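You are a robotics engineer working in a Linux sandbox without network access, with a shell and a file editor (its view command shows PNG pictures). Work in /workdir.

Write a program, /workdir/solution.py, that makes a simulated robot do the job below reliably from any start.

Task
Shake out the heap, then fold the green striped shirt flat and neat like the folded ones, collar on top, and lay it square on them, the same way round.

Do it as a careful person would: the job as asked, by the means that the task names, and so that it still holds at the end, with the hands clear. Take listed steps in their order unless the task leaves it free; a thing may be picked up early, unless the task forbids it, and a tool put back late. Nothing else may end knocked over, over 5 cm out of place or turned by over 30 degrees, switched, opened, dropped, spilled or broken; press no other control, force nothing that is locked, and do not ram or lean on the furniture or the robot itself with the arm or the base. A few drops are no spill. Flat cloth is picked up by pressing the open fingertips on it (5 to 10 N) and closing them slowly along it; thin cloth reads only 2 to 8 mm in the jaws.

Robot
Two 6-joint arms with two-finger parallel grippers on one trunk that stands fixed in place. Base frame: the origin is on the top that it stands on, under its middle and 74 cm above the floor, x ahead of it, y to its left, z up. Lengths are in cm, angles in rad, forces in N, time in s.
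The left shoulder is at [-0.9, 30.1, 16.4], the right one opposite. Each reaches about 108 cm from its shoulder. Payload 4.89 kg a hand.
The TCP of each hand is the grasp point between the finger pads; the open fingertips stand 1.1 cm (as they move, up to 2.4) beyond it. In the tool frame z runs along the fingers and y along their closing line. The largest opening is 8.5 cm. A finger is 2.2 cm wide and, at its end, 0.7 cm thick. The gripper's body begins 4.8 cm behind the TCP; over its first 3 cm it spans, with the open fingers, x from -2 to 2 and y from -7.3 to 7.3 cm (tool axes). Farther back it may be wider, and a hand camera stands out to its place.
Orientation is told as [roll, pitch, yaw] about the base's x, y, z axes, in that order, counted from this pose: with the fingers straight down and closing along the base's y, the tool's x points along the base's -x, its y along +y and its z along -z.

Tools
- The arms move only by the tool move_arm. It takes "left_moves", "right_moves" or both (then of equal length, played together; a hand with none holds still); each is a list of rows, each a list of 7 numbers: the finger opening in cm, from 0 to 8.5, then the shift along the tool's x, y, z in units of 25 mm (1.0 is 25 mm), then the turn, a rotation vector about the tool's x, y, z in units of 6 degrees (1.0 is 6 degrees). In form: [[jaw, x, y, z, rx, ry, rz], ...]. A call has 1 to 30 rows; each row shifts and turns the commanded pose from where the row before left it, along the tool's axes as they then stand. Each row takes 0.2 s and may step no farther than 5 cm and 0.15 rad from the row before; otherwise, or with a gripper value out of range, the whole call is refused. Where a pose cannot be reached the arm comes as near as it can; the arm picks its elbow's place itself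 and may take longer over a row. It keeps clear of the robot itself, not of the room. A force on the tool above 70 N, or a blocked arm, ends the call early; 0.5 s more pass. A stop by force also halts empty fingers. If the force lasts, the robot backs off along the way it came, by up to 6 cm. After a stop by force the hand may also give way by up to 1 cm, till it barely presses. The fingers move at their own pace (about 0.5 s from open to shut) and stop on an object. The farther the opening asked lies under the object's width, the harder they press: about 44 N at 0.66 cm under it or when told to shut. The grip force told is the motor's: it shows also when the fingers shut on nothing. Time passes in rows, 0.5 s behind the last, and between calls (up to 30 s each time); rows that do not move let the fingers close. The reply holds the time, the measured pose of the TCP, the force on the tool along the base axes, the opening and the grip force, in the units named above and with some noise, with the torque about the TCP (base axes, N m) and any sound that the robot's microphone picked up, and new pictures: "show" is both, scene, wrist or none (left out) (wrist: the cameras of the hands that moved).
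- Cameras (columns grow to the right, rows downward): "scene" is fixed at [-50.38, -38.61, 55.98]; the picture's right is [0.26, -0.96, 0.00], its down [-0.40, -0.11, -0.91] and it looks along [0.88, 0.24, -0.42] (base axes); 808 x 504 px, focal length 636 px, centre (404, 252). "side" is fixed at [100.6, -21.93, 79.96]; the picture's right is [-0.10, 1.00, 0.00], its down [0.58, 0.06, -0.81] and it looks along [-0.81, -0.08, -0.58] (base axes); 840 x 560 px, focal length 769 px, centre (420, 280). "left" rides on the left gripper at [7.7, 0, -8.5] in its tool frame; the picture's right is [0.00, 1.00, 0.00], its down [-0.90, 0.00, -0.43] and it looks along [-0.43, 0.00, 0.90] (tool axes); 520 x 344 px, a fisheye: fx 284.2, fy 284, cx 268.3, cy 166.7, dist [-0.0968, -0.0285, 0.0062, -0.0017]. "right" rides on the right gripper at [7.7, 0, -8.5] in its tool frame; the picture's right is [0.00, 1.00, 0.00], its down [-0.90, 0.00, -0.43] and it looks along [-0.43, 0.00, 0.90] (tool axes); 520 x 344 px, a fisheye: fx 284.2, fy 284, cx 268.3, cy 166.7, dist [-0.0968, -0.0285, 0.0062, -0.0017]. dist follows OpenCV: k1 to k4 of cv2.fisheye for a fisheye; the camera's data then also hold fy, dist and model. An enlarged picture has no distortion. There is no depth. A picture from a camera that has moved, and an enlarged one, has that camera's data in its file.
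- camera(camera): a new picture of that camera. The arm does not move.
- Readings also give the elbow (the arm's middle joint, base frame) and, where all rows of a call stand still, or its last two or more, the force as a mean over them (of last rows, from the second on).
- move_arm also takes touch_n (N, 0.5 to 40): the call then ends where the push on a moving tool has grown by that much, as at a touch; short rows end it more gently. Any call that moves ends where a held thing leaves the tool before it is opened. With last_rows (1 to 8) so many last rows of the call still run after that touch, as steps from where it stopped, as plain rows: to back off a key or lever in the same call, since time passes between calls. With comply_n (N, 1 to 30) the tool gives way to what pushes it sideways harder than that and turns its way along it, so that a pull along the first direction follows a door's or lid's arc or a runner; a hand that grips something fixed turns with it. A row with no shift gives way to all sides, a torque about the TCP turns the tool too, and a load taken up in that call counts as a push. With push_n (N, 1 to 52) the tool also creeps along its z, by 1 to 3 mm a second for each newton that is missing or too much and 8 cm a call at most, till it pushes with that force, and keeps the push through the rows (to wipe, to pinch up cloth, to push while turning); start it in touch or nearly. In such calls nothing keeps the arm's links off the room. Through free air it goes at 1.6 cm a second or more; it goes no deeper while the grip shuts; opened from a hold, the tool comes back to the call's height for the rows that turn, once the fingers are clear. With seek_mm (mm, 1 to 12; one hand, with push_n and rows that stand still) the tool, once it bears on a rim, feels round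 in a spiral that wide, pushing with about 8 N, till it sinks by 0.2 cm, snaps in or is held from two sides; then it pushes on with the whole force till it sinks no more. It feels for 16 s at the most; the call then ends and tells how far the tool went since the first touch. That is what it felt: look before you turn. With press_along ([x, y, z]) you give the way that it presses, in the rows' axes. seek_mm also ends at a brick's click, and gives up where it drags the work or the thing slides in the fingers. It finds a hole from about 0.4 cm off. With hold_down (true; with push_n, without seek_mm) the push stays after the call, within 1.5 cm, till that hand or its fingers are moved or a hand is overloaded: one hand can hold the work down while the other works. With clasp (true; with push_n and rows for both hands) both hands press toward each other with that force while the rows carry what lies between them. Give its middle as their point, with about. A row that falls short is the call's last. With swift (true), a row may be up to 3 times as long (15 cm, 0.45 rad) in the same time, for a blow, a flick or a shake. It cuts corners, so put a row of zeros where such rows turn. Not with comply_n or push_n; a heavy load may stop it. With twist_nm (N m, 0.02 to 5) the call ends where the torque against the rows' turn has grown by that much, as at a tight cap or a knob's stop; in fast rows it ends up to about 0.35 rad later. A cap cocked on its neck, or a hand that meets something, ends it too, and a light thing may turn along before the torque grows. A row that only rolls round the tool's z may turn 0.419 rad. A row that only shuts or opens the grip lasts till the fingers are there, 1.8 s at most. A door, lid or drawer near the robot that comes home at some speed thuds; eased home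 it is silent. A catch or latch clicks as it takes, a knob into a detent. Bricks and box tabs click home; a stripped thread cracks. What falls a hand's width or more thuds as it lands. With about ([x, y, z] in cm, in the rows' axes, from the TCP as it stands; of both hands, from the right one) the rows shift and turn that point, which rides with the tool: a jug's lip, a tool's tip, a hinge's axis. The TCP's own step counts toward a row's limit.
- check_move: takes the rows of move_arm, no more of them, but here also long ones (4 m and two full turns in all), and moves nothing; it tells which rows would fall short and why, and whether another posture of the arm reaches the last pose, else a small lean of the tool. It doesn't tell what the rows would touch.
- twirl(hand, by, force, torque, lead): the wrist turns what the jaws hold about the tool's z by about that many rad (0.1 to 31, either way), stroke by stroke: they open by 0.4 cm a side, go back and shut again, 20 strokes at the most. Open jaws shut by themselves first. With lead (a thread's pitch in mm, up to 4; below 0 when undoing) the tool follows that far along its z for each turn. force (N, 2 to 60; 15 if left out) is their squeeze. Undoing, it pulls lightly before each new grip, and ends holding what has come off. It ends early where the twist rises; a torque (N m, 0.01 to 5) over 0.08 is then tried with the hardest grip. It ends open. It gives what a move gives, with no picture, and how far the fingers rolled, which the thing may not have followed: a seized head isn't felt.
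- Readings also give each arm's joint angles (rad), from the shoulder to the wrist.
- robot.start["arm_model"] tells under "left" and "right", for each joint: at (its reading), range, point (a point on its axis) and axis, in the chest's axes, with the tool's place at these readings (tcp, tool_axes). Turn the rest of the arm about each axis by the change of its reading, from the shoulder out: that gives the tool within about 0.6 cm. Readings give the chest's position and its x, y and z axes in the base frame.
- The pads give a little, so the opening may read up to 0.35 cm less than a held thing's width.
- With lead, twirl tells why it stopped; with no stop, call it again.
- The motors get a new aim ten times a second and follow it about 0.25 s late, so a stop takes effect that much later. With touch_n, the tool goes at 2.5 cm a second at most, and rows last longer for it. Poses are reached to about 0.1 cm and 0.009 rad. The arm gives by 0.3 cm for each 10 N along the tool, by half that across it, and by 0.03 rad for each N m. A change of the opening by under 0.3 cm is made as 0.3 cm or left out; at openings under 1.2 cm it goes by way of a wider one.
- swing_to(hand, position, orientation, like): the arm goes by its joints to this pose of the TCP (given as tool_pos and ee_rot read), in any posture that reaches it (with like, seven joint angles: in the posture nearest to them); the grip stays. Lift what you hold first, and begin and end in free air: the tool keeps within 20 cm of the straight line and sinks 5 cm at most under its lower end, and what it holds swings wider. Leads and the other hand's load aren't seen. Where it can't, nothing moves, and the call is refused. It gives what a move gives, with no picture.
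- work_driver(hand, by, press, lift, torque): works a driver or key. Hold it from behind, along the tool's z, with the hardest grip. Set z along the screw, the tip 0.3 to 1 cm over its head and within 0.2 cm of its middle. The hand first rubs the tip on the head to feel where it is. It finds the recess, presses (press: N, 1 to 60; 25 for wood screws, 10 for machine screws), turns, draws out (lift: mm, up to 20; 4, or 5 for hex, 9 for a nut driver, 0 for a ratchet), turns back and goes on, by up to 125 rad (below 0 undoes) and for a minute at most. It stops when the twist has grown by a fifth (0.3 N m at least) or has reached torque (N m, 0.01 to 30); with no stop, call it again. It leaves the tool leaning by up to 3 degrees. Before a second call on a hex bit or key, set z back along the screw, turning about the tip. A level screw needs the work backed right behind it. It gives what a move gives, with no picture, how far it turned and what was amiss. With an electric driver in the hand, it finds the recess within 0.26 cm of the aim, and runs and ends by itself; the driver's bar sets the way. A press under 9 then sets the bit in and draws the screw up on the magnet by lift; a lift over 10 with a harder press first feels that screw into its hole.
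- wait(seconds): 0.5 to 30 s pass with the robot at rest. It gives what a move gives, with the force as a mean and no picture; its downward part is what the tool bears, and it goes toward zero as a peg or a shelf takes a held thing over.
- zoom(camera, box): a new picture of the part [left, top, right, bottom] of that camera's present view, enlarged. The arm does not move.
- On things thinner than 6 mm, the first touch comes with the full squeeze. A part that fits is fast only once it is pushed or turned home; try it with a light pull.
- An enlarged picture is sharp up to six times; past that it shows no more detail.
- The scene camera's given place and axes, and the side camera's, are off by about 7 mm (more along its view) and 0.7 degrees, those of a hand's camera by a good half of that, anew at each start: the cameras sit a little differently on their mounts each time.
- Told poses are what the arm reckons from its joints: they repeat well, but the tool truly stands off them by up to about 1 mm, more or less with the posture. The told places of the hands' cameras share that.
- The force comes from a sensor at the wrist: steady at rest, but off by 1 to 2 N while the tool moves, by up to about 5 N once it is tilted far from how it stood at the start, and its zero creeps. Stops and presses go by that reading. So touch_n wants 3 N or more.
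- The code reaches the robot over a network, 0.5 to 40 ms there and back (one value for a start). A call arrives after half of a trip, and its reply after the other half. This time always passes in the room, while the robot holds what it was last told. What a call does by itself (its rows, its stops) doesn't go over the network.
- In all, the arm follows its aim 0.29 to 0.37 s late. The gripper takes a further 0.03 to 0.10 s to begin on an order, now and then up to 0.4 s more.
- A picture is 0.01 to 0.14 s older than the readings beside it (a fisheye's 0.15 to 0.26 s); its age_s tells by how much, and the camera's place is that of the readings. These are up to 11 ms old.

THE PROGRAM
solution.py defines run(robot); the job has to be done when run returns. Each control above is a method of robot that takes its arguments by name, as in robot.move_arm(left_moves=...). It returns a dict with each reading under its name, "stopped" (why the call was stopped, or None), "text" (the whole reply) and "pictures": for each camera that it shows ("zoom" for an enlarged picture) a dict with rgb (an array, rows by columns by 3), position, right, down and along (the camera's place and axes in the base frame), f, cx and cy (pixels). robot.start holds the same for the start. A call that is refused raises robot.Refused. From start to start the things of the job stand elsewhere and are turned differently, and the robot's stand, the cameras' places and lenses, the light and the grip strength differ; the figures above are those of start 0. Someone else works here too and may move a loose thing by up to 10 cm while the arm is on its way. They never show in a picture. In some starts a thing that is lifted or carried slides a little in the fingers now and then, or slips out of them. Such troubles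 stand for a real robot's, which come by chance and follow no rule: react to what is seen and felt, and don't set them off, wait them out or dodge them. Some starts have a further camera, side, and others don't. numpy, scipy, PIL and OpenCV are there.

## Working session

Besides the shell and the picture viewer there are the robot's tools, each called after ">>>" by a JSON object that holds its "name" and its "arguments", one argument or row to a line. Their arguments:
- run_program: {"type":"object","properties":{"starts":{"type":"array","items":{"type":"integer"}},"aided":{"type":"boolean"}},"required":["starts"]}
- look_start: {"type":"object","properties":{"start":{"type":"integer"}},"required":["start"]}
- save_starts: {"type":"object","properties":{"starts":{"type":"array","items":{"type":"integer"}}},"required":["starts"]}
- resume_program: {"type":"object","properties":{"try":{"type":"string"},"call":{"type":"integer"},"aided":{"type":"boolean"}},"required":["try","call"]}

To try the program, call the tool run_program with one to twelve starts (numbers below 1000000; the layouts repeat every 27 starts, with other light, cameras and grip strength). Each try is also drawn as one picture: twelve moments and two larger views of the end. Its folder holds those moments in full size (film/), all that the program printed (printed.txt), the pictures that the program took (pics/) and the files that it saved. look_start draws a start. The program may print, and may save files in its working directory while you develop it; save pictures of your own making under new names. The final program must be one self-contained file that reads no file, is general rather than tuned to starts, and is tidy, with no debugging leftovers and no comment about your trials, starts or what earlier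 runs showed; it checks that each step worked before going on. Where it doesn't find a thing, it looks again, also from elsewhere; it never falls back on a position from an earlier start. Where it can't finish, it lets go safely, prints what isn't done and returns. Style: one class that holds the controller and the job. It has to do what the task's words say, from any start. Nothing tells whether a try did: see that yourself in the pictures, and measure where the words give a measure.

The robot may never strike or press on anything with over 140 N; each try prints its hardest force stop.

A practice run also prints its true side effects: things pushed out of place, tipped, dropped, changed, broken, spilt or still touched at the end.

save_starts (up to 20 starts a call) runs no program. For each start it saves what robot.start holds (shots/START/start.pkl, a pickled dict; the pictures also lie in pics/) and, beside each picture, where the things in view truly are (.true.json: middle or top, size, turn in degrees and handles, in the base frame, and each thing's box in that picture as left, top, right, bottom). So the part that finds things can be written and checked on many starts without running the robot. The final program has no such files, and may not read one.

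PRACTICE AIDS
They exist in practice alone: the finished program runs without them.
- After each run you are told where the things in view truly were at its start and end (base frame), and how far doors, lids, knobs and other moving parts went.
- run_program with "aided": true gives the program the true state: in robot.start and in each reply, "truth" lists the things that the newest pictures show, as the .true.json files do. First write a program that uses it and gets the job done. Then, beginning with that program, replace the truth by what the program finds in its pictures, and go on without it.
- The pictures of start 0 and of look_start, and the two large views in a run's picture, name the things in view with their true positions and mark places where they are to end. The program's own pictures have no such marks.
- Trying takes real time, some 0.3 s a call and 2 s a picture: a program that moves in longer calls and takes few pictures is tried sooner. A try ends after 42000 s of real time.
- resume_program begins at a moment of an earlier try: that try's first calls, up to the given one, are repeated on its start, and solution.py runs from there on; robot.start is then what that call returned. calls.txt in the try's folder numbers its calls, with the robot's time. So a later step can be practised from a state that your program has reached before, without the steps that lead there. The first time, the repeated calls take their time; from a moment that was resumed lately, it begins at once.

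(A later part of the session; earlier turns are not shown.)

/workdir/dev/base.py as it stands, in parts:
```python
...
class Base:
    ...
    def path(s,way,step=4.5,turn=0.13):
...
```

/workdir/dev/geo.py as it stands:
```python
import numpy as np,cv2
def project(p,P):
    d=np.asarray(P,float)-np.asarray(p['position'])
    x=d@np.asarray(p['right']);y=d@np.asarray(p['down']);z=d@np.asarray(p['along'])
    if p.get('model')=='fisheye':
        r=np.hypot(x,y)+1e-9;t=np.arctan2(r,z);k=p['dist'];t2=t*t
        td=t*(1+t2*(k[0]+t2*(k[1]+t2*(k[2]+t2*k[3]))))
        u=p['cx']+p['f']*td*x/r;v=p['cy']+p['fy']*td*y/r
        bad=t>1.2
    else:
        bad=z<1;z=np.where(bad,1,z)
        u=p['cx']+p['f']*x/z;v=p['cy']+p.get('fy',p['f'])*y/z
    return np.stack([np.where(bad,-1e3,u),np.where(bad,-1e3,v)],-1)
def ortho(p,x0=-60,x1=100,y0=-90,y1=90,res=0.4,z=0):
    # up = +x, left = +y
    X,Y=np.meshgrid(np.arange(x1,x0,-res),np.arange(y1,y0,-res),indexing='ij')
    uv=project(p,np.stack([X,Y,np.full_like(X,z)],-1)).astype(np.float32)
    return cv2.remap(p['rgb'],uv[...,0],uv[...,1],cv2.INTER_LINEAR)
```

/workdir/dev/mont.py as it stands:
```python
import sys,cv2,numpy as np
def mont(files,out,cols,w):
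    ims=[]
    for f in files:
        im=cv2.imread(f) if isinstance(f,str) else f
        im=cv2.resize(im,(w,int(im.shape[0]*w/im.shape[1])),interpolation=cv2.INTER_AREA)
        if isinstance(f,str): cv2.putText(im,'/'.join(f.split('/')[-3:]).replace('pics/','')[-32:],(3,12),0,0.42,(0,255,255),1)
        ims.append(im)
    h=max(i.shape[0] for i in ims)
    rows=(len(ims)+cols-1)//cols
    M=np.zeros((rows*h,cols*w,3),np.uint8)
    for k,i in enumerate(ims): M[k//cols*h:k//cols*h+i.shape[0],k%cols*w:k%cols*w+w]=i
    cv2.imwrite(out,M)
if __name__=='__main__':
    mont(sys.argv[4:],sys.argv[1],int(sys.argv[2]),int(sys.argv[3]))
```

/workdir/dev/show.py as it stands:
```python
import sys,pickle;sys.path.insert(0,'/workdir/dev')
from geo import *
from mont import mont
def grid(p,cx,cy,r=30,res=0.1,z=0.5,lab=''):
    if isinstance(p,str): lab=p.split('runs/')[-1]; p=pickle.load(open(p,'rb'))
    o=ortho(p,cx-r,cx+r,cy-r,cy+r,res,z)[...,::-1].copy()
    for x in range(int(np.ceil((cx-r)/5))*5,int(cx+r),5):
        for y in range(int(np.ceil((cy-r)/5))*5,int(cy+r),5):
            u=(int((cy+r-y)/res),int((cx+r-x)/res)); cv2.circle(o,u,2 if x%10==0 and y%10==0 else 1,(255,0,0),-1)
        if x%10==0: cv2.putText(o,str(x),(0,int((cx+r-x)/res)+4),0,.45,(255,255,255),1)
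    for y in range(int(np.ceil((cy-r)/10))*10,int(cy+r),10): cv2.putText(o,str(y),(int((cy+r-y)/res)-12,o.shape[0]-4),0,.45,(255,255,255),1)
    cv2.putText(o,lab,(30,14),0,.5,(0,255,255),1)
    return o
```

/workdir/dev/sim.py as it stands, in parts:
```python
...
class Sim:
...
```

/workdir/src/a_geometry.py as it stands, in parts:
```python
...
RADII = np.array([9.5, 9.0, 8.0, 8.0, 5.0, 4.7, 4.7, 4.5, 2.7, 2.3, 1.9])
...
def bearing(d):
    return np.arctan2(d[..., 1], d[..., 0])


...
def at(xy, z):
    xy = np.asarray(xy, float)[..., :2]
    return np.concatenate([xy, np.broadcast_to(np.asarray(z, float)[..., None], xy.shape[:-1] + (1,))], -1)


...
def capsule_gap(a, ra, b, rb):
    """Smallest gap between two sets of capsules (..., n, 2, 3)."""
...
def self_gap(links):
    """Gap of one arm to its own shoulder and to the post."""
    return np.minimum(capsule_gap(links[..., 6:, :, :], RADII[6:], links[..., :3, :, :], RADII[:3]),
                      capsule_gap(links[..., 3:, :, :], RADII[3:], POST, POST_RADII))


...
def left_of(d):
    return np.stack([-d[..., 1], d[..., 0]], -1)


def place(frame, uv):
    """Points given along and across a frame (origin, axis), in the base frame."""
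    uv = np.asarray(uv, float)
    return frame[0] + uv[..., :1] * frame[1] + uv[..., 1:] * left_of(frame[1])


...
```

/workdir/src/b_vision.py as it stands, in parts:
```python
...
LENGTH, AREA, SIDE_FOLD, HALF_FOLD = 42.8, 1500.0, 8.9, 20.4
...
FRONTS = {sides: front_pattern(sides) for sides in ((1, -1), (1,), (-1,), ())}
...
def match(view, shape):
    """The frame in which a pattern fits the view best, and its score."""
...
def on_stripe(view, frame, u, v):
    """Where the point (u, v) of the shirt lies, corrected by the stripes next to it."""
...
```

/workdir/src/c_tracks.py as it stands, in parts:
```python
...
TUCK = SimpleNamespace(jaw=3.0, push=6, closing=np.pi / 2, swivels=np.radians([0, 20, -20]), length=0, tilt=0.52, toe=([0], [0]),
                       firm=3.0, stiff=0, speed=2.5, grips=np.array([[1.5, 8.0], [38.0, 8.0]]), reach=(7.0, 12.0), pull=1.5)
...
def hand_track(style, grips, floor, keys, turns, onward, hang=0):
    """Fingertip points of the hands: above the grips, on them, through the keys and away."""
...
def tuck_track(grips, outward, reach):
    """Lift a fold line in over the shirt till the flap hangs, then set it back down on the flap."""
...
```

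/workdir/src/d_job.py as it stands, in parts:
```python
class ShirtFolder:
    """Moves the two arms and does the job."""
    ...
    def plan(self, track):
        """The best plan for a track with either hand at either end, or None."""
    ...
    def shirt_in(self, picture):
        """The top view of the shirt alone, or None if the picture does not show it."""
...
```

```bash
cd /workdir; cat > dev/flare.py <<'E'
import sys,re,glob,json,ast,numpy as np
for d in sorted(glob.glob('/workdir/runs/01[2367]_start*')):
    try: L=open(d+'/log.txt').read().splitlines()
    except: continue
    k=[i for i,l in enumerate(L) if l.startswith('[stack cost')]
    if not k: continue
    k=k[0]; own=lambda l:(np.array(ast.literal_eval(l.split('own ')[1].split(' neck')[0]))[:,:2],np.array(ast.literal_eval(l.split('neck ')[1].split(' open')[0]))[:2])
    def hands(l):
        return {h:np.array(list(map(float,re.search(h+r':\[([^\]]*)\]',l).group(1).split())))[:2] for h in 'lr'}
    try:
        shut=next(l for l in L[k:] if l.startswith('[shut')); laid=next(l for l in L[k:] if l.startswith('[laid')); free=next(l for l in L[k:] if l.startswith('[free'))
    except StopIteration: continue
    first=L[k].split()[3][0]; other='l' if first=='r' else 'r'
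    out=[]
    for hl,ol in((shut,L[k]),(laid,free)):
        H=hands(hl); a=H[first]-H[other]; sp=np.linalg.norm(a); a/=sp; C,n=own(ol)
        out.append(((C-n)@a).round(1))
    o=np.argsort(-out[0][:2]); 
    s=np.argsort(out[0][2:])+2
    print(d[-11:].strip('/'),L[k].split('] t=')[0][7:],'span %.1f'%sp,'| hem',out[0][o],'->',out[1][o],'sleeve',out[0][s],'->',out[1][s],re.findall(r'w=([\d.]+)',shut))
E
python dev/flare.py; grep -l check_move runs/*/solution.py 2>/dev/null | head; ls runs/003_start12; head -c 1500 runs/003_start12/printed.txt
```

```text
012_start1 cost 3.3 right sw0 [15  0]/[ 30 -13] left sw0 [0 0]/[ 30 -26] span 14.4 | hem [ 6.7 -2.1] -> [  7.8 -12.5] sleeve [-6.5  4. ] -> [-6.3  0. ] ['0.63', '0.63']
012_start16 cost 1.7 right sw0 [15  0]/[ 15 -29] left sw0 [0 0]/[  0 -30] span 15.1 | hem [2.6 1.6] -> [-2.9  4.5] sleeve [-3.6  4. ] -> [-1.2  2.7] ['0.77', '0.4']
012_start18 cost 7.3 right sw0 [15  0]/[ 0 30] left sw0 [0 0]/[-30   0] span 15.3 | hem [ 7.8 -2.9] -> [ 4.1 -9.3] sleeve [-1.2  1.9] -> [-2.   0.8] ['0.39', '0.51']
013_start1 cost 4.6 right sw0 [15  0]/[ 45 -21] left sw0 [0 0]/[ 30 -26] span 12.9 | hem [ 3.8 -1.1] -> [  3.2 -12.1] sleeve [-3.5  0.9] -> [-6.  -0.2] ['0.36', '0.63']
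013_start10 cost 10.6 right sw0 [45  0]/[ 30 -26] left sw0 [0 0]/[-30 -26] span 9.4 | hem [ 4.8 -3. ] -> [ 8.8 -6.2] sleeve [-1.6  3.7] -> [-2.1  3.6] ['0.45', '0.32']
013_start16 cost 5.0 right sw0 [30  0]/[ 15 -57] left sw0 [-15   0]/[  0 -30] span 9.8 | hem [4.5 0.6] -> [ 5.3 -6.7] sleeve [-2.9  1.1] -> [-0.2  2.3] ['0.45', '0.48']
013_start4 cost 10.9 right sw0 [15  0]/[ 45 -21] left sw0 [-15   0]/[ 30 -13] span 13.1 | hem [ 2.6 -1.1] -> [ 2.2 -8. ] sleeve [-3.6  3.4] -> [-3.   1.9] ['0.76', '0.59']
013_start8 cost 10.2 right sw0 [30  0]/[15 29] left sw0 [-15   0]/[ 30 -26] span 8.6 | hem [ 4.2 -2.3] -> [  4.7 -13.4] sleeve [-3.3  2.7] -> [-2.8  2.5] ['0.39', '0.44']
013_start9 cost 12.6 right sw0 [15  0]/[ 45 -21] left sw0 [-15   0]/[ 30 -13] span 11.0 | hem [ 2.8 -5.5] -> [  6.8 -10.2] sleeve [-3.3  2.3] -> [-0.5  2.4] ['0.65', '0.56']
016_start1 cost 6.7 right sw0 [30  0]/[ 30 -38] left sw0 [15  0]/[ 30 -13] span 12.6 | hem [ 5.2 -0.8] -> [10.4 -3.8] sleeve [-2.6  2.5] -> [1.8 4.3] ['0.76', '0.56']
016_start10 cost 11.7 right sw0 [45  0]/[ 45 -21] left sw0 [0 0]/[  0 -15] span 10.7 | hem [ 5.9 -0.6] -> [11.8 -5.1] sleeve [-5.9  2.4] -> [-5.5  1.1] ['0.73', '0.77']
016_start14 cost 5.1 right sw0 [30  0]/[ 30 -26] left sw0 [15  0]/[  0 -30] span 15.3 | hem [ 6.4 -1.8] -> [ 9.6 -5.6] sleeve [-2.1  1.9] -> [-1.7  1.8] ['0.72', '0.68']
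016_start15 cost 9.6 left sw20 [ 28 -10]/[ 50 -25] right sw0 [-15   0]/[0 0] span 9.3 | hem [ 1.  -2.6] -> [ 4.3 -8.2] sleeve [-4.  -0.4] -> [-4.2  0.6] ['0.64', '0.68']
016_start16 cost 5.6 right sw0 [30  0]/[ 30 -13] left sw0 [0 0]/[  0 -30] span 10.2 | hem [ 5.1 -2.6] -> [ 9.6 -4. ] sleeve [-3.5  2.7] -> [-0.7  1.7] ['0.72', '0.72']
016_start25 cost 6.2 right sw0 [30  0]/[ 30 -26] left sw0 [0 0]/[15  0] span 11.2 | hem [3.9 0.1] -> [ 7.4 -5.3] sleeve [-2.9  2. ] -> [0.2 1.3] ['0.77', '0.73']
017_start10 cost 1.6 right sw0 [15  0]/[ 15 -29] left sw0 [-15   0]/[-15   0] span 13.7 | hem [ 5.5 -1.4] -> [ 8.  -0.9] sleeve [-2.1  4.3] -> [-1.1  1.6] ['0.77', '0.53']
017_start14 cost 9.5 left sw0 [15  0]/[ 15 -57] right sw0 [-30   0]/[  0 -15] span 9.9 | hem [ 3.  -1.3] -> [10.7 -6.8] sleeve [-4.   2.1] -> [2.  4.5] ['0.8', '0.8']
017_start15 cost 1.8 right sw0 [15  0]/[ 15 -29] left sw0 [0 0]/[0 0] span 13.2 | hem [  4.3 -15.3] -> [  4.7 -14.4] sleeve [-16.8   1.5] -> [-14.8   0.9] ['0.35', '0.64']
017_start25 cost 7.0 right sw0 [30  0]/[30  0] left sw0 [0 0]/[15 14] span 13.2 | hem [ 3.6 -2.6] -> [ 6.9 -3.3] sleeve [-3.3  2.6] -> [-0.4  5.2] ['0.38', '0.49']
runs/004_start2/solution.py
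runs/005_start0/solution.py
runs/005_start1/solution.py
runs/005_start10/solution.py
runs/005_start11/solution.py
runs/005_start12/solution.py
runs/005_start3/solution.py
runs/005_start4/solution.py
runs/005_start5/solution.py
runs/005_start6/solution.py
picshead: cannot open 'runs/003_start12/printed.txt' for reading: No such file or directory
```

```bash
cd /workdir; tail -17 runs/017_start15/log.txt | cut -c1-300; ls runs/017_start15/pics | grep side; ls runs/017_start10/pics | grep side; cat runs/017_start14/calls.txt | sed -n 50,66p; grep -n "" runs/017_start14/log.txt | cut -d'|' -f1 | sed -n 30,44p | cut -c1-200
```

```text
[seen (-1,) 0.88 area 1054 [[-16.3, 7.9], [-16.3, 8.2], [-19.6, 8.7]] u [-0.1 42.8]] t=142 r=2233 | own [[62.5, -26.5, 0.2], [48.5, -12.7, 1.1], [25.1, -33.1, 0.1], [37.8, -46.2, 0.1]] neck [28.9, -52.7, 0.2] open 0.72 top 3.6
[stack cost 1.8 right sw0 [15  0]/[ 15 -29] left sw0 [0 0]/[0 0]] t=142 r=2235 | own [[62.5, -26.5, 0.2], [48.5, -12.7, 1.1], [25.1, -33.1, 0.1], [37.8, -46.2, 0.1]] neck [28.9, -52.7, 0.2] open 0.72 top 3.6
[push] t=155 r=2322 l:[ 38.  -31.6   2.1] w=6.05 g=1 F=[0 1 7] r:[ 46.7 -41.    2.4] w=6.05 g=2 F=[ 1 -2  8] | own [[62.5, -26.5, 0.2], [48.5, -12.7, 1.1], [25.1, -33.1, 0.1], [37.9, -46.2, 0.1]] neck [28.9, -52.7, 0.2] open 0.71 top 3.7
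[shut True] t=157 r=2408 l:[ 37.9 -31.7   2.6] w=0.35 g=41 F=[-1  2 14] r:[ 46.8 -41.    2.9] w=0.64 g=33 F=[ 3 -1 16] | own [[60.6, -27.9, 0.3], [46.4, -14.3, 1.4], [26.7, -32.2, 0.1], [39.8, -44.6, 0.1]] neck [30.9, -51.1, 0.2] open 0.62 top 3.9
[hang] t=158 r=2455 l:[ 37.9 -31.5   8.3] w=0.35 g=41 F=[0 0 0] r:[ 47.2 -40.8   8.2] w=0.64 g=32 F=[ 0 -1 -1] | own [[59.4, -29.5, 0.2], [45.8, -15.5, 1.3], [27.9, -31.0, 0.1], [40.4, -43.9, 0.1]] neck [31.1, -49.8, 0.2] open 0.58 top 8.3
[laid] t=162 r=2581 l:[ 58.9 -12.4   4.1] w=0.35 g=41 F=[0 0 0] r:[ 68.7 -21.3   3.7] w=0.64 g=31 F=[ 0 -1  0] | own [[62.8, -25.5, 0.1], [49.5, -11.9, 0.4], [46.8, -14.3, 1.4], [56.9, -26.3, 1.2]] neck [51.2, -31.3, 0.2] open 0.34 top 4.6
[free] t=164 r=2624 | own [[62.8, -25.5, 0.2], [49.4, -11.9, 0.5], [46.7, -14.3, 1.3], [56.8, -26.4, 1.2]] neck [51.2, -31.3, 0.2] open 0.36 top 4.3
[look halve] t=167 r=2639 | own [[62.8, -25.5, 0.2], [49.4, -11.9, 0.5], [46.7, -14.3, 1.3], [56.8, -26.4, 1.2]] neck [51.2, -31.3, 0.2] open 0.36 top 4.3
[package 0.76 [-0.8  3.1]] t=167 r=2639 | own [[62.8, -25.5, 0.2], [49.4, -11.9, 0.5], [46.7, -14.3, 1.3], [56.8, -26.4, 1.2]] neck [51.2, -31.3, 0.2] open 0.36 top 4.3
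[carry cost 5.9 right sw0 [15  0]/[30 26] left sw0 [0 0]/[15  0]] t=167 r=2639 | own [[62.8, -25.5, 0.2], [49.4, -11.9, 0.5], [46.7, -14.3, 1.3], [56.8, -26.4, 1.2]] neck [51.2, -31.3, 0.2] open 0.36 top 4.3
[push] t=174 r=2736 l:[ 51.7 -22.9   2.5] w=6.05 g=1 F=[0 1 6] r:[ 59.9 -32.7   3.2] w=6.05 g=1 F=[ 1 -1  3] | own [[62.8, -25.5, 0.2], [49.4, -11.9, 0.5], [46.7, -14.3, 1.3], [56.8, -26.3, 1.1]] neck [50.9, -31.2, 0.2] open 0.36 top 4.3
[push] t=175 r=2784 l:[ 51.8 -22.9   2.4] w=6.05 g=2 F=[0 1 8] r:[ 59.9 -32.7   3.1] w=6.07 g=1 F=[ 1 -1  6] | own [[62.8, -25.4, 0.2], [49.4, -12.0, 0.5], [46.7, -14.4, 1.3], [56.8, -26.4, 1.1]] neck [50.9, -31.2, 0.2] open 0.36 top 4.3
[shut True] t=178 r=2863 l:[ 53.8 -21.3   2.9] w=0.4 g=41 F=[-3 -2 13] r:[ 62.  -31.1   3.5] w=0.48 g=8 F=[-3 -4 14] | own [[63.0, -25.2, 0.2], [48.8, -12.6, 0.4], [46.6, -15.4, 1.3], [56.9, -26.0, 0.8]] neck [52.5, -29.2, 1.2] open 0.31 top 4.1
[hang] t=183 r=3012 l:[33.6 19.1 29. ] w=0.35 g=41 F=[1 0 0] r:[40.9  8.2 28.5] w=0.24 g=41 F=[0 0 0] | own [[30.4, 20.2, 12.0], [29.5, 19.2, 20.2], [23.7, 19.9, 17.6], [39.7, 6.9, 12.5]] neck [34.7, 14.0, 20.8] open 0.19 top 28.6
[push] t=188 r=3134 l:[19.8  8.1  9.2] w=0.35 g=41 F=[1 0 2] r:[27.4 -2.4  8.2] w=0.24 g=41 F=[0 0 1] | own [[28.2, 17.6, 5.4], [21.0, 12.5, 5.1], [15.2, 13.8, 0.1], [37.1, 5.0, 5.4]] neck [25.6, 7.9, 5.3] open 0.27 top 12.2
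[spread] t=190 r=3185 l:[17.5  6.5  8.6] w=6.05 g=0 F=[1 0 0] r:[25.9 -3.2  6.7] w=6.12 g=0 F=[1 2 3] | own [[28.6, 17.2, 4.7], [21.0, 12.1, 4.6], [15.2, 13.8, 0.1], [37.0, 4.1, 4.8]] neck [25.4, 7.6, 4.8] open 0.29 top 11.6
[look stack] t=196 r=3238 | own [[28.7, 17.2, 5.1], [21.1, 12.1, 5.1], [15.2, 13.8, 0.1], [37.0, 4.2, 5.2]] neck [25.5, 7.6, 5.3] open 0.29 top 12.1
000_side.json
000_side.png
019_side.json
019_side.png
023_side.json
023_side.png
037_side.json
037_side.png
041_side.json
041_side.png
055_side.json
055_side.png
082_side.json
082_side.png
086_side.json
086_side.png
098_side.json
098_side.png
103_side.json
103_side.png
000_side.json
000_side.png
019_side.json
019_side.png
023_side.json
023_side.png
038_side.json
038_side.png
042_side.json
042_side.png
058_side.json
058_side.png
072_side.json
072_side.png
085_side.json
085_side.png
088_side.json
088_side.png
100_side.json
100_side.png
106_side.json
106_side.png
50 105.6 s move_arm
51 107.0 s move_arm
52 108.4 s move_arm
53 109.8 s move_arm
54 111.3 s move_arm
55 115.3 s move_arm
56 117.1 s move_arm
57 117.2 s camera
58 120.1 s move_arm
59 120.1 s camera
60 120.2 s zoom
61 126.4 s move_arm
62 126.4 s camera
63 126.5 s zoom
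64 133.6 s move_arm
65 135.1 s move_arm
66 136.5 s move_arm
30:[seen (-1,) 0.90 area 1057 [[-16.1, 8.3], [-16.0, 7.9], [-19.0, 8.5]] u [-0.1 42.9]] t=96 r=2212 
31:[tuck cost 0.5 left sw0 [0 0]/[  0 -30] right sw0 [0 0]/[ 15 -29]] t=96 r=2214 
32:[push] t=107 r=2272 l:[52.2  1.3  2.5] w=3.0 g=0 F=[0 1 4] r:[ 33.2 -29.8   2.9] w=3.0 g=0 F=[1 0 1] 
33:[push] t=108 r=2305 l:[52.2  1.3  2.5] w=3.0 g=1 F=[1 1 5] r:[ 33.3 -29.9   2.6] w=3.0 g=1 F=[0 0 4] 
34:[shut True] t=110 r=2354 l:[53.2  0.7  2.6] w=0.4 g=13 F=[-2  1  6] r:[ 34.3 -30.4   2.7] w=0.44 g=5 F=[0 2 4] 
35:[laid] t=115 r=2523 l:[49.9  2.8  3.6] w=0.36 g=13 F=[-1  1  1] r:[ 31.2 -27.9   3.6] w=0.4 g=4 F=[ 1 -1  0] 
36:[free] t=117 r=2556 
37:[look tuck] t=120 r=2568 
38:[seen () 0.95 area 708 [[-7.8, 9.2], [-7.2, 9.0], [-7.8, 8.8]] u [-0.1 43.2]] t=120 r=2571 
39:[look pile] t=126 r=2591 
40:[pile [17.7 14.2] -152.2] t=126 r=2592 
41:[stack cost 9.5 left sw0 [15  0]/[ 15 -57] right sw0 [-30   0]/[  0 -15]] t=126 r=2592 
42:[push] t=136 r=2681 l:[ 51.7 -20.3   2.4] w=6.08 g=2 F=[ 3 -1  8] r:[ 43.3 -15.5   2.5] w=6.04 g=1 F=[0 0 4] 
43:[push] t=138 r=2737 l:[ 51.7 -20.3   2.4] w=6.08 g=2 F=[ 3 -1  8] r:[ 43.5 -15.5   2.5] w=6.08 g=2 F=[-1  0  8] 
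44:[shut True] t=141 r=2847 l:[ 51.7 -20.4   2.9] w=0.8 g=39 F=[-2  3 16] r:[ 43.4 -15.4   2.9] w=0.8 g=15 F=[ 0  0 13] 
```

```bash
cd /workdir; cat dev/why.py; cat > /tmp/t.py <<'E'
import sys; sys.path.insert(0,'/workdir/dev')
from sim import *
DR=SimpleNamespace(jaw=5.5,push=8,closing=np.pi/2,swivels=np.radians([0,20,-20]),length=27,path=[(2.5,33),(2.5,28),(9,21.5),(15.5,14),(8,8),(1.5,3),(0,1.5)],tilt=.4,toe=([0],[0]),firm=1.5,stiff=2,speed=2.5)
def one(n):
    m=Sim(n); s=ShirtFolder(m); s.table,s.pile=m.table,m.pile; out=[]
    for side in (1,-1):
        ends=place(s.pile,[(-8.7,side*6.5),(6.6,side*6.5)]); on=side*left_of(s.pile[1])
        keys=[at(ends-b*on,5.3+z) for b,z in DR.path]
        tr=hand_track(DR,ends-2.5*on,30,keys,[0.]*len(keys),on)
        p=s.plan(tr)
        out.append('   none   ' if not p else f"{p.cost:5.1f} "+' '.join(h[0]+str(np.degrees(np.arcsin(-w.R[-2][:2,2]@np.array([s.pile[1],on]).T)).round().astype(int)) for h,w in p.ways.items()))
    return f"{n:2d} pile {s.pile[0].round()} {np.degrees(bearing(s.pile[1])):5.0f} | "+' | '.join(out)
import multiprocessing as mp
for t in mp.Pool(2).imap(one,range(27)): print(t)
E
OMP_NUM_THREADS=1 python /tmp/t.py
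```

```text
import sys; __name__='x'
exec(open('/workdir/dev/sim.py').read())
def why(s,t):
    lay=np.array([(t.style.swivels[0],1),(t.style.swivels[0],-1)])
    for hands in itertools.permutations(HANDS,2):
        out=[];W=[]
        for k,h in enumerate(hands):
            c=s.choices(h,t,k,lay)
            if c is None:
                R=tool_axes(t.azimuth[:,None],TILTS[:,0],TILTS[:,1]); q,g=inverse(h,t.points[:,k,None]-2.4*R[...,2],R); g[:2,~CAN_PINCH]=-9
                out.append(f'{h} unreachable keys {np.nonzero(~(g>0).any(1))[0]}'); continue
            w=cheapest(c); W.append((c,w)); bad=np.nonzero((c.cost>BARRED/2).all(2).all(0))[0]
            out.append(f'{h} {w.cost:.0f} {[(int(b),*t.points[b,k].round().astype(int).tolist()) for b in bad] or ""}')
        if len(W)==2 and max(w.cost for c,w in W)<500:
            bad=[]
            for n in range(len(t.points)):
                L=[c.links[:,n][c.cost[:,n]<500] for c,w in W]; g=mutual_gap(L[0][:,None],L[1][None]).max()
                if g<0: bad.append((n,round(float(g),1)))
            p=s.plan_with(t,dict.fromkeys(hands,lay)); out.append(f'mutual {bad} plan {p and round(p.cost,1)}')
        print('    ',' | '.join(out),'of',len(t.points),'hang',t.hang)
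def setup(n):
    m=Sim(n); s=ShirtFolder(m); s.table=m.table; s.pile=m.pile; return s
 0 pile [40. 13.]   145 |   0.7 r[-15  14] l[ 0 15] |   0.7 r[-15  14] l[ 0 15]
 1 pile [14. 20.]  -139 |   2.8 r[-4 33] l[15 14] |  11.2 r[  0 -15] l[33 35]
 2 pile [ 22. -19.]    -8 |   4.9 l[15 43] r[30 26] |   7.5 l[ 15 -57] r[15  0]
 3 pile [14. 18.]  -116 |  12.4 l[17 54] r[ 0 15] |  22.7 l[ 23 -22] r[ 15 -14]
 4 pile [19. 20.]  -117 |   5.1 l[-9 19] r[ 0 30] |  21.9 l[ 19 -35] r[15  0]
 5 pile [19. 20.]  -165 |   3.2 l[ 0 45] r[ 0 15] |   9.5 l[  0 -30] r[ 15 -29]
 6 pile [32. 24.]   173 |   2.7 r[-15  43] l[-15  14] |   4.9 l[-30   0] r[0 0]
 7 pile [43.  9.]   158 |   0.7 r[-15  14] l[ 0 15] |   0.7 r[-15  14] l[ 0 15]
 8 pile [14. 18.]  -125 |   7.6 r[-15  48] l[19  8] |  23.8 l[ 19 -35] r[  9 -19]
 9 pile [13. 19.]  -139 |   4.5 r[-15  29] l[15 14] |    none   
10 pile [24. 13.]  -147 |   0.8 l[-15  14] r[ 0 15] |   1.9 l[-15 -14] r[ 0 15]
11 pile [30. 28.]   176 |   6.5 l[-15  29] r[ 0 15] |  11.1 l[  5 -14] r[  1 -47]
12 pile [19. 19.]   180 |   3.9 l[-15  14] r[-30  38] |   6.1 l[-15 -43] r[  0 -30]
13 pile [ 22. -19.]    -5 |   2.3 l[15 43] r[15 14] |   7.5 l[ 30 -13] r[30  0]
14 pile [18. 14.]  -152 |   0.9 l[-15  29] r[ 0 15] |   3.9 r[-15  14] l[30 13]
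15 pile [25.  5.]  -140 |   1.2 l[-15  29] r[ 0 15] |   5.3 l[-33   2] r[ 0 15]
16 pile [21.  9.]  -136 |   0.8 l[-15  29] r[ 0 15] |   3.6 l[-30   0] r[ 0 15]
17 pile [ 25. -20.]   -21 |   4.7 l[15 43] r[30 26] |   5.5 l[ 15 -43] r[15  0]
18 pile [-11.  23.]  -110 |    none    |    none   
19 pile [22. 18.]   156 |   3.6 l[-30  13] r[ 0 15] |   6.5 l[-30  13] r[-15   0]
20 pile [-9. 22.]  -109 |    none    |    none   
21 pile [22. 18.]   157 |   3.6 l[-30  13] r[ 0 15] |   6.3 l[-30  13] r[-15   0]
22 pile [18. 17.]  -128 |   3.5 r[-15  48] l[ 0 15] |  13.2 l[ 10 -28] r[ 0 15]
23 pile [29. 24.]  -177 |   2.7 l[-30  26] r[ 0 15] |   7.8 l[-15 -43] r[  0 -15]
24 pile [23. 21.]  -161 |   2.2 l[ 0 45] r[15 14] |   8.1 l[ 17 -54] r[ 15 -29]
25 pile [17. 13.]  -130 |   1.8 l[-9 19] r[ 0 30] |  12.8 l[  5 -14] r[ 0 15]
26 pile [30. 25.]  -164 |   1.0 l[-15  14] r[ 0 30] |   4.5 l[-19  -8] r[  0 -30]
```

```bash
cd /workdir; cp -r src src_tuck; cat > /tmp/t.py <<'E'
import sys; sys.path.insert(0,'/workdir/dev')
from sim import *
p=pickle.load(open('/workdir/runs/017_start15/04_tuck.pkl','rb'))
m=Sim(15); s=ShirtFolder(m); s.table,s.pile=p['table'],p['pile']
v=s.shirt_in(p['fish']); fr,sc=match(v,FRONTS[(-1,)]); side=-1
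grips=np.array([on_stripe(v,fr,u,side*SIDE_FOLD)+side*(w-SIDE_FOLD)*left_of(fr[1]) for u,w in ((1.5,8.5),(38,8.7))])
pl=s.plan(tuck_track(grips,side*left_of(fr[1]),TUCK.reach)); print(pl.cost,grips)
N='base sh up el fore w1 w2 w3 cam knuck fing'.split()
A,B=pl.ways['left'],pl.ways['right']
for k in (0,1,2):
    G=np.array([[capsule_gap(A.links[k,i:i+1],RADII[i:i+1],B.links[k,j:j+1],RADII[j:j+1]) for j in range(11)] for i in range(11)])
    o=np.dstack(np.unravel_index(np.argsort(G.ravel())[:3],G.shape))[0]
    print(k,A.p[k].round(1),B.p[k].round(1),[(N[i],N[j],round(float(G[i,j]),1)) for i,j in o],A.q[k].round(2),B.q[k].round(2),self_gap(A.links[k]),self_gap(B.links[k]))
print(A.links[1].round(0)[2:8].reshape(-1,6)); print(B.links[1].round(0)[2:8].reshape(-1,6))
E
python /tmp/t.py; ls runs/017_start15/film; grep -h -m3 -i "fall short\|itself" -r runs/004_start2/*.txt runs/005_start1/*.txt | cut -c1-500
```

```text
2.1566534578463816 [[ 53.0580554  -19.53405861]
 [ 26.1465787  -44.19237205]]
0 [ 26.6 -43.8  12.6] [ 53.5 -19.1  12.6] [('w1', 'w2', 1.4), ('fore', 'fore', 1.5), ('w1', 'fore', 1.5)] [ 1.11  0.98  0.71  1.77  1.32 -1.28] [ 0.25  0.31  1.75  1.83  1.69 -0.48] 4.556884765625 24.213390350341797
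1 [ 26.6 -43.8   2.6] [ 53.5 -19.1   2.6] [('w1', 'w2', 1.4), ('w1', 'w1', 1.6), ('fore', 'w2', 1.9)] [ 1.11  1.06  0.83  1.96  1.32 -1.28] [ 0.25  0.45  1.86  2.08  1.69 -0.48] 4.371755599975586 23.419068145751954
2 [ 29.5 -46.9   8. ] [ 55.4 -21.2   6.1] [('w1', 'w2', 2.8), ('w2', 'up', 3.5), ('fore', 'w2', 3.9)] [ 1.12  1.    0.88  2.2   1.39 -1.29] [ 0.21  0.41  1.81  1.99  1.7  -0.52] 4.2827348709106445 23.947472381591798
[[ -6.  36.  16.  10.   3.  37.]
 [  9.   2.  37.  21.   8.  37.]
 [ 22.   8.  37.  38. -25.  25.]
 [ 40. -24.  25.  27. -31.  25.]
 [ 26. -29.  25.  31. -40.  26.]
 [ 32. -39.  27.  29. -42.  13.]]
[[  3. -29.  16.  21. -24.  55.]
 [ 20. -23.  55.  24. -36.  55.]
 [ 24. -37.  55.  52. -30.  28.]
 [ 52. -31.  28.  49. -17.  28.]
 [ 47. -18.  29.  58. -15.  26.]
 [ 58. -15.  27.  56. -17.  13.]]
00_0s.png
01_14s.png
02_27s.png
03_39s.png
04_61s.png
05_73s.png
06_97s.png
07_122s.png
08_142s.png
09_162s.png
10_183s.png
11_196s.png
```

```bash
cd /workdir; python - <<'E'
import sys; sys.path.insert(0,'dev')
from show import *
import glob
ims=[]
for f,z,h in (('runs/017_start16/02_shake.pkl',.5,27),('runs/017_start16/03_spread.pkl',.5,27),('runs/017_start16/06_spread.pkl',.5,27)):
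    p=pickle.load(open(f,'rb')); c=p['spot']; ims.append(grid(p,c[0],c[1],h,h/250,z,lab=f[-14:])[:499,:499])
fs=sorted(glob.glob('runs/017_start16/pics/*_side.png'))
row=[cv2.resize(cv2.imread(f),(499,333)) for f in (fs[1],fs[3],fs[5])]
cv2.imwrite('/tmp/a.jpg',np.vstack([np.hstack(ims),np.hstack(row)]))
E
grep -E "shut|hang|laid|stretch" runs/017_start16/log.txt | cut -c1-290 | head -12
```

```text
[shut True] t=17 r=208 l:[ 40.9 -23.    2.7] w=0.4 g=12 F=[ 0 -1  5] r:[ 60.1 -30.    2.9] w=0.45 g=38 F=[1 0 5] | own [[57.2, -23.0, 0.1], [51.8, -27.9, 0.1], [41.2, -23.1, 0.8], [60.2, -30.5, 0.1]] neck [43.0, -31.3, 0.5] open 0.19 top 10.9
[stretch] t=24 r=404 l:[52.1 -9.4 47.3] w=0.35 g=9 F=[-1  0 -1] r:[ 62.3 -47.7  47.4] w=0.4 g=38 F=[0 0 0] | own [[63.2, -46.5, 18.7], [55.4, -17.6, 17.6], [52.4, -10.2, 45.6], [62.0, -48.1, 44.1]] neck [57.7, -29.9, 33.4] open 0.15 top 46.8
[hang] t=25 r=465 l:[52.1 -9.4 47.3] w=0.35 g=10 F=[-1  0 -1] r:[ 62.4 -47.6  47.4] w=0.4 g=37 F=[ 0  0 -1] | own [[63.1, -46.6, 18.6], [55.4, -17.6, 17.1], [52.4, -10.2, 45.6], [62.0, -48.1, 44.1]] neck [57.1, -30.3, 33.1] open 0.15 top 46.9
[laid] t=30 r=598 l:[ 20.2 -17.8   3.8] w=0.35 g=10 F=[-1  0  0] r:[ 30.3 -56.    4.1] w=0.4 g=38 F=[1 0 1] | own [[56.1, -49.4, 0.2], [49.5, -18.7, 0.9], [20.5, -18.6, 2.1], [30.3, -56.4, 0.6]] neck [36.5, -36.5, 0.2] open 0.65 top 3.6
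[shut True] t=52 r=875 l:[ 48.9 -21.7   2.6] w=0.4 g=9 F=[-2  1  6] r:[ 53.9 -45.3   2.7] w=0.35 g=8 F=[ 0 -1  5] | own [[55.6, -47.3, 0.1], [50.1, -21.3, 0.1], [21.6, -17.8, 1.7], [30.6, -56.2, 0.4]] neck [36.6, -36.5, 0.2] open 0.63 top 3.2
[hang] t=58 r=1206 l:[31.4  5.1 52. ] w=0.35 g=8 F=[-1 -2 -1] r:[ 18.4 -17.4  52.3] w=0.29 g=5 F=[2 0 1] | own [[20.8, -17.9, 48.1], [32.5, 4.6, 49.3], [31.2, 7.9, 17.7], [15.1, -19.9, 17.2]] neck [20.0, -3.2, 9.1] open 0.27 top 51.0
[laid] t=63 r=1460 l:[ 71.5 -17.8   4.1] w=0.35 g=8 F=[-2 -2 -1] r:[ 58.6 -41.    3.9] w=0.29 g=6 F=[ 1  2 -1] | own [[59.1, -40.7, 0.9], [72.6, -18.3, 1.5], [45.6, 2.8, 0.8], [33.1, -27.4, 0.1]] neck [30.9, -6.7, 0.3] open 0.84 top 5.3
[shut True] t=86 r=1768 l:[ 71.  -19.7   2.8] w=0.4 g=8 F=[0 1 4] r:[ 59.2 -40.8   2.7] w=0.32 g=14 F=[ 1 -2  5] | own [[59.5, -41.1, 0.1], [71.9, -20.3, 1.7], [45.9, 2.6, 0.8], [33.1, -27.4, 0.1]] neck [30.9, -6.7, 0.3] open 0.83 top 5.3
[hang] t=92 r=1989 l:[31.2  5.1 52. ] w=0.4 g=8 F=[-1 -1 -1] r:[ 18.5 -17.1  52.3] w=0.32 g=14 F=[2 0 1] | own [[18.6, -17.9, 49.8], [31.9, 4.6, 50.7], [30.0, 10.7, 18.6], [15.1, -20.1, 17.4]] neck [22.1, -1.4, 10.2] open 0.21 top 51.6
[laid] t=97 r=2155 l:[ 71.3 -17.6   3.9] w=0.4 g=7 F=[-1 -1  0] r:[ 58.1 -40.4   3.8] w=0.32 g=14 F=[0 1 0] | own [[58.3, -40.7, 1.2], [72.0, -18.0, 2.6], [45.4, 4.2, 0.7], [31.7, -27.4, 0.1]] neck [30.2, -6.0, 0.3] open 0.83 top 4.6
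[shut True] t=120 r=2357 l:[ 70.8 -18.5   2.6] w=0.35 g=38 F=[0 1 6] r:[ 58.9 -39.5   2.7] w=0.29 g=35 F=[ 0 -2  4] | own [[59.3, -39.8, 0.2], [71.4, -18.7, 1.4], [45.6, 4.1, 0.7], [31.8, -27.5, 0.1]] neck [30.3, -6.1, 0.3] open 0.84 top 4.6
[hang] t=126 r=2522 l:[31.6  5.1 52.3] w=0.35 g=38 F=[-2 -2 -1] r:[ 18.7 -16.9  52.3] w=0.24 g=34 F=[2 0 1] | own [[18.8, -17.9, 49.7], [32.2, 4.9, 51.0], [29.3, 11.5, 19.3], [15.7, -19.9, 17.9]] neck [21.7, -1.1, 10.7] open 0.23 top 51.2
```

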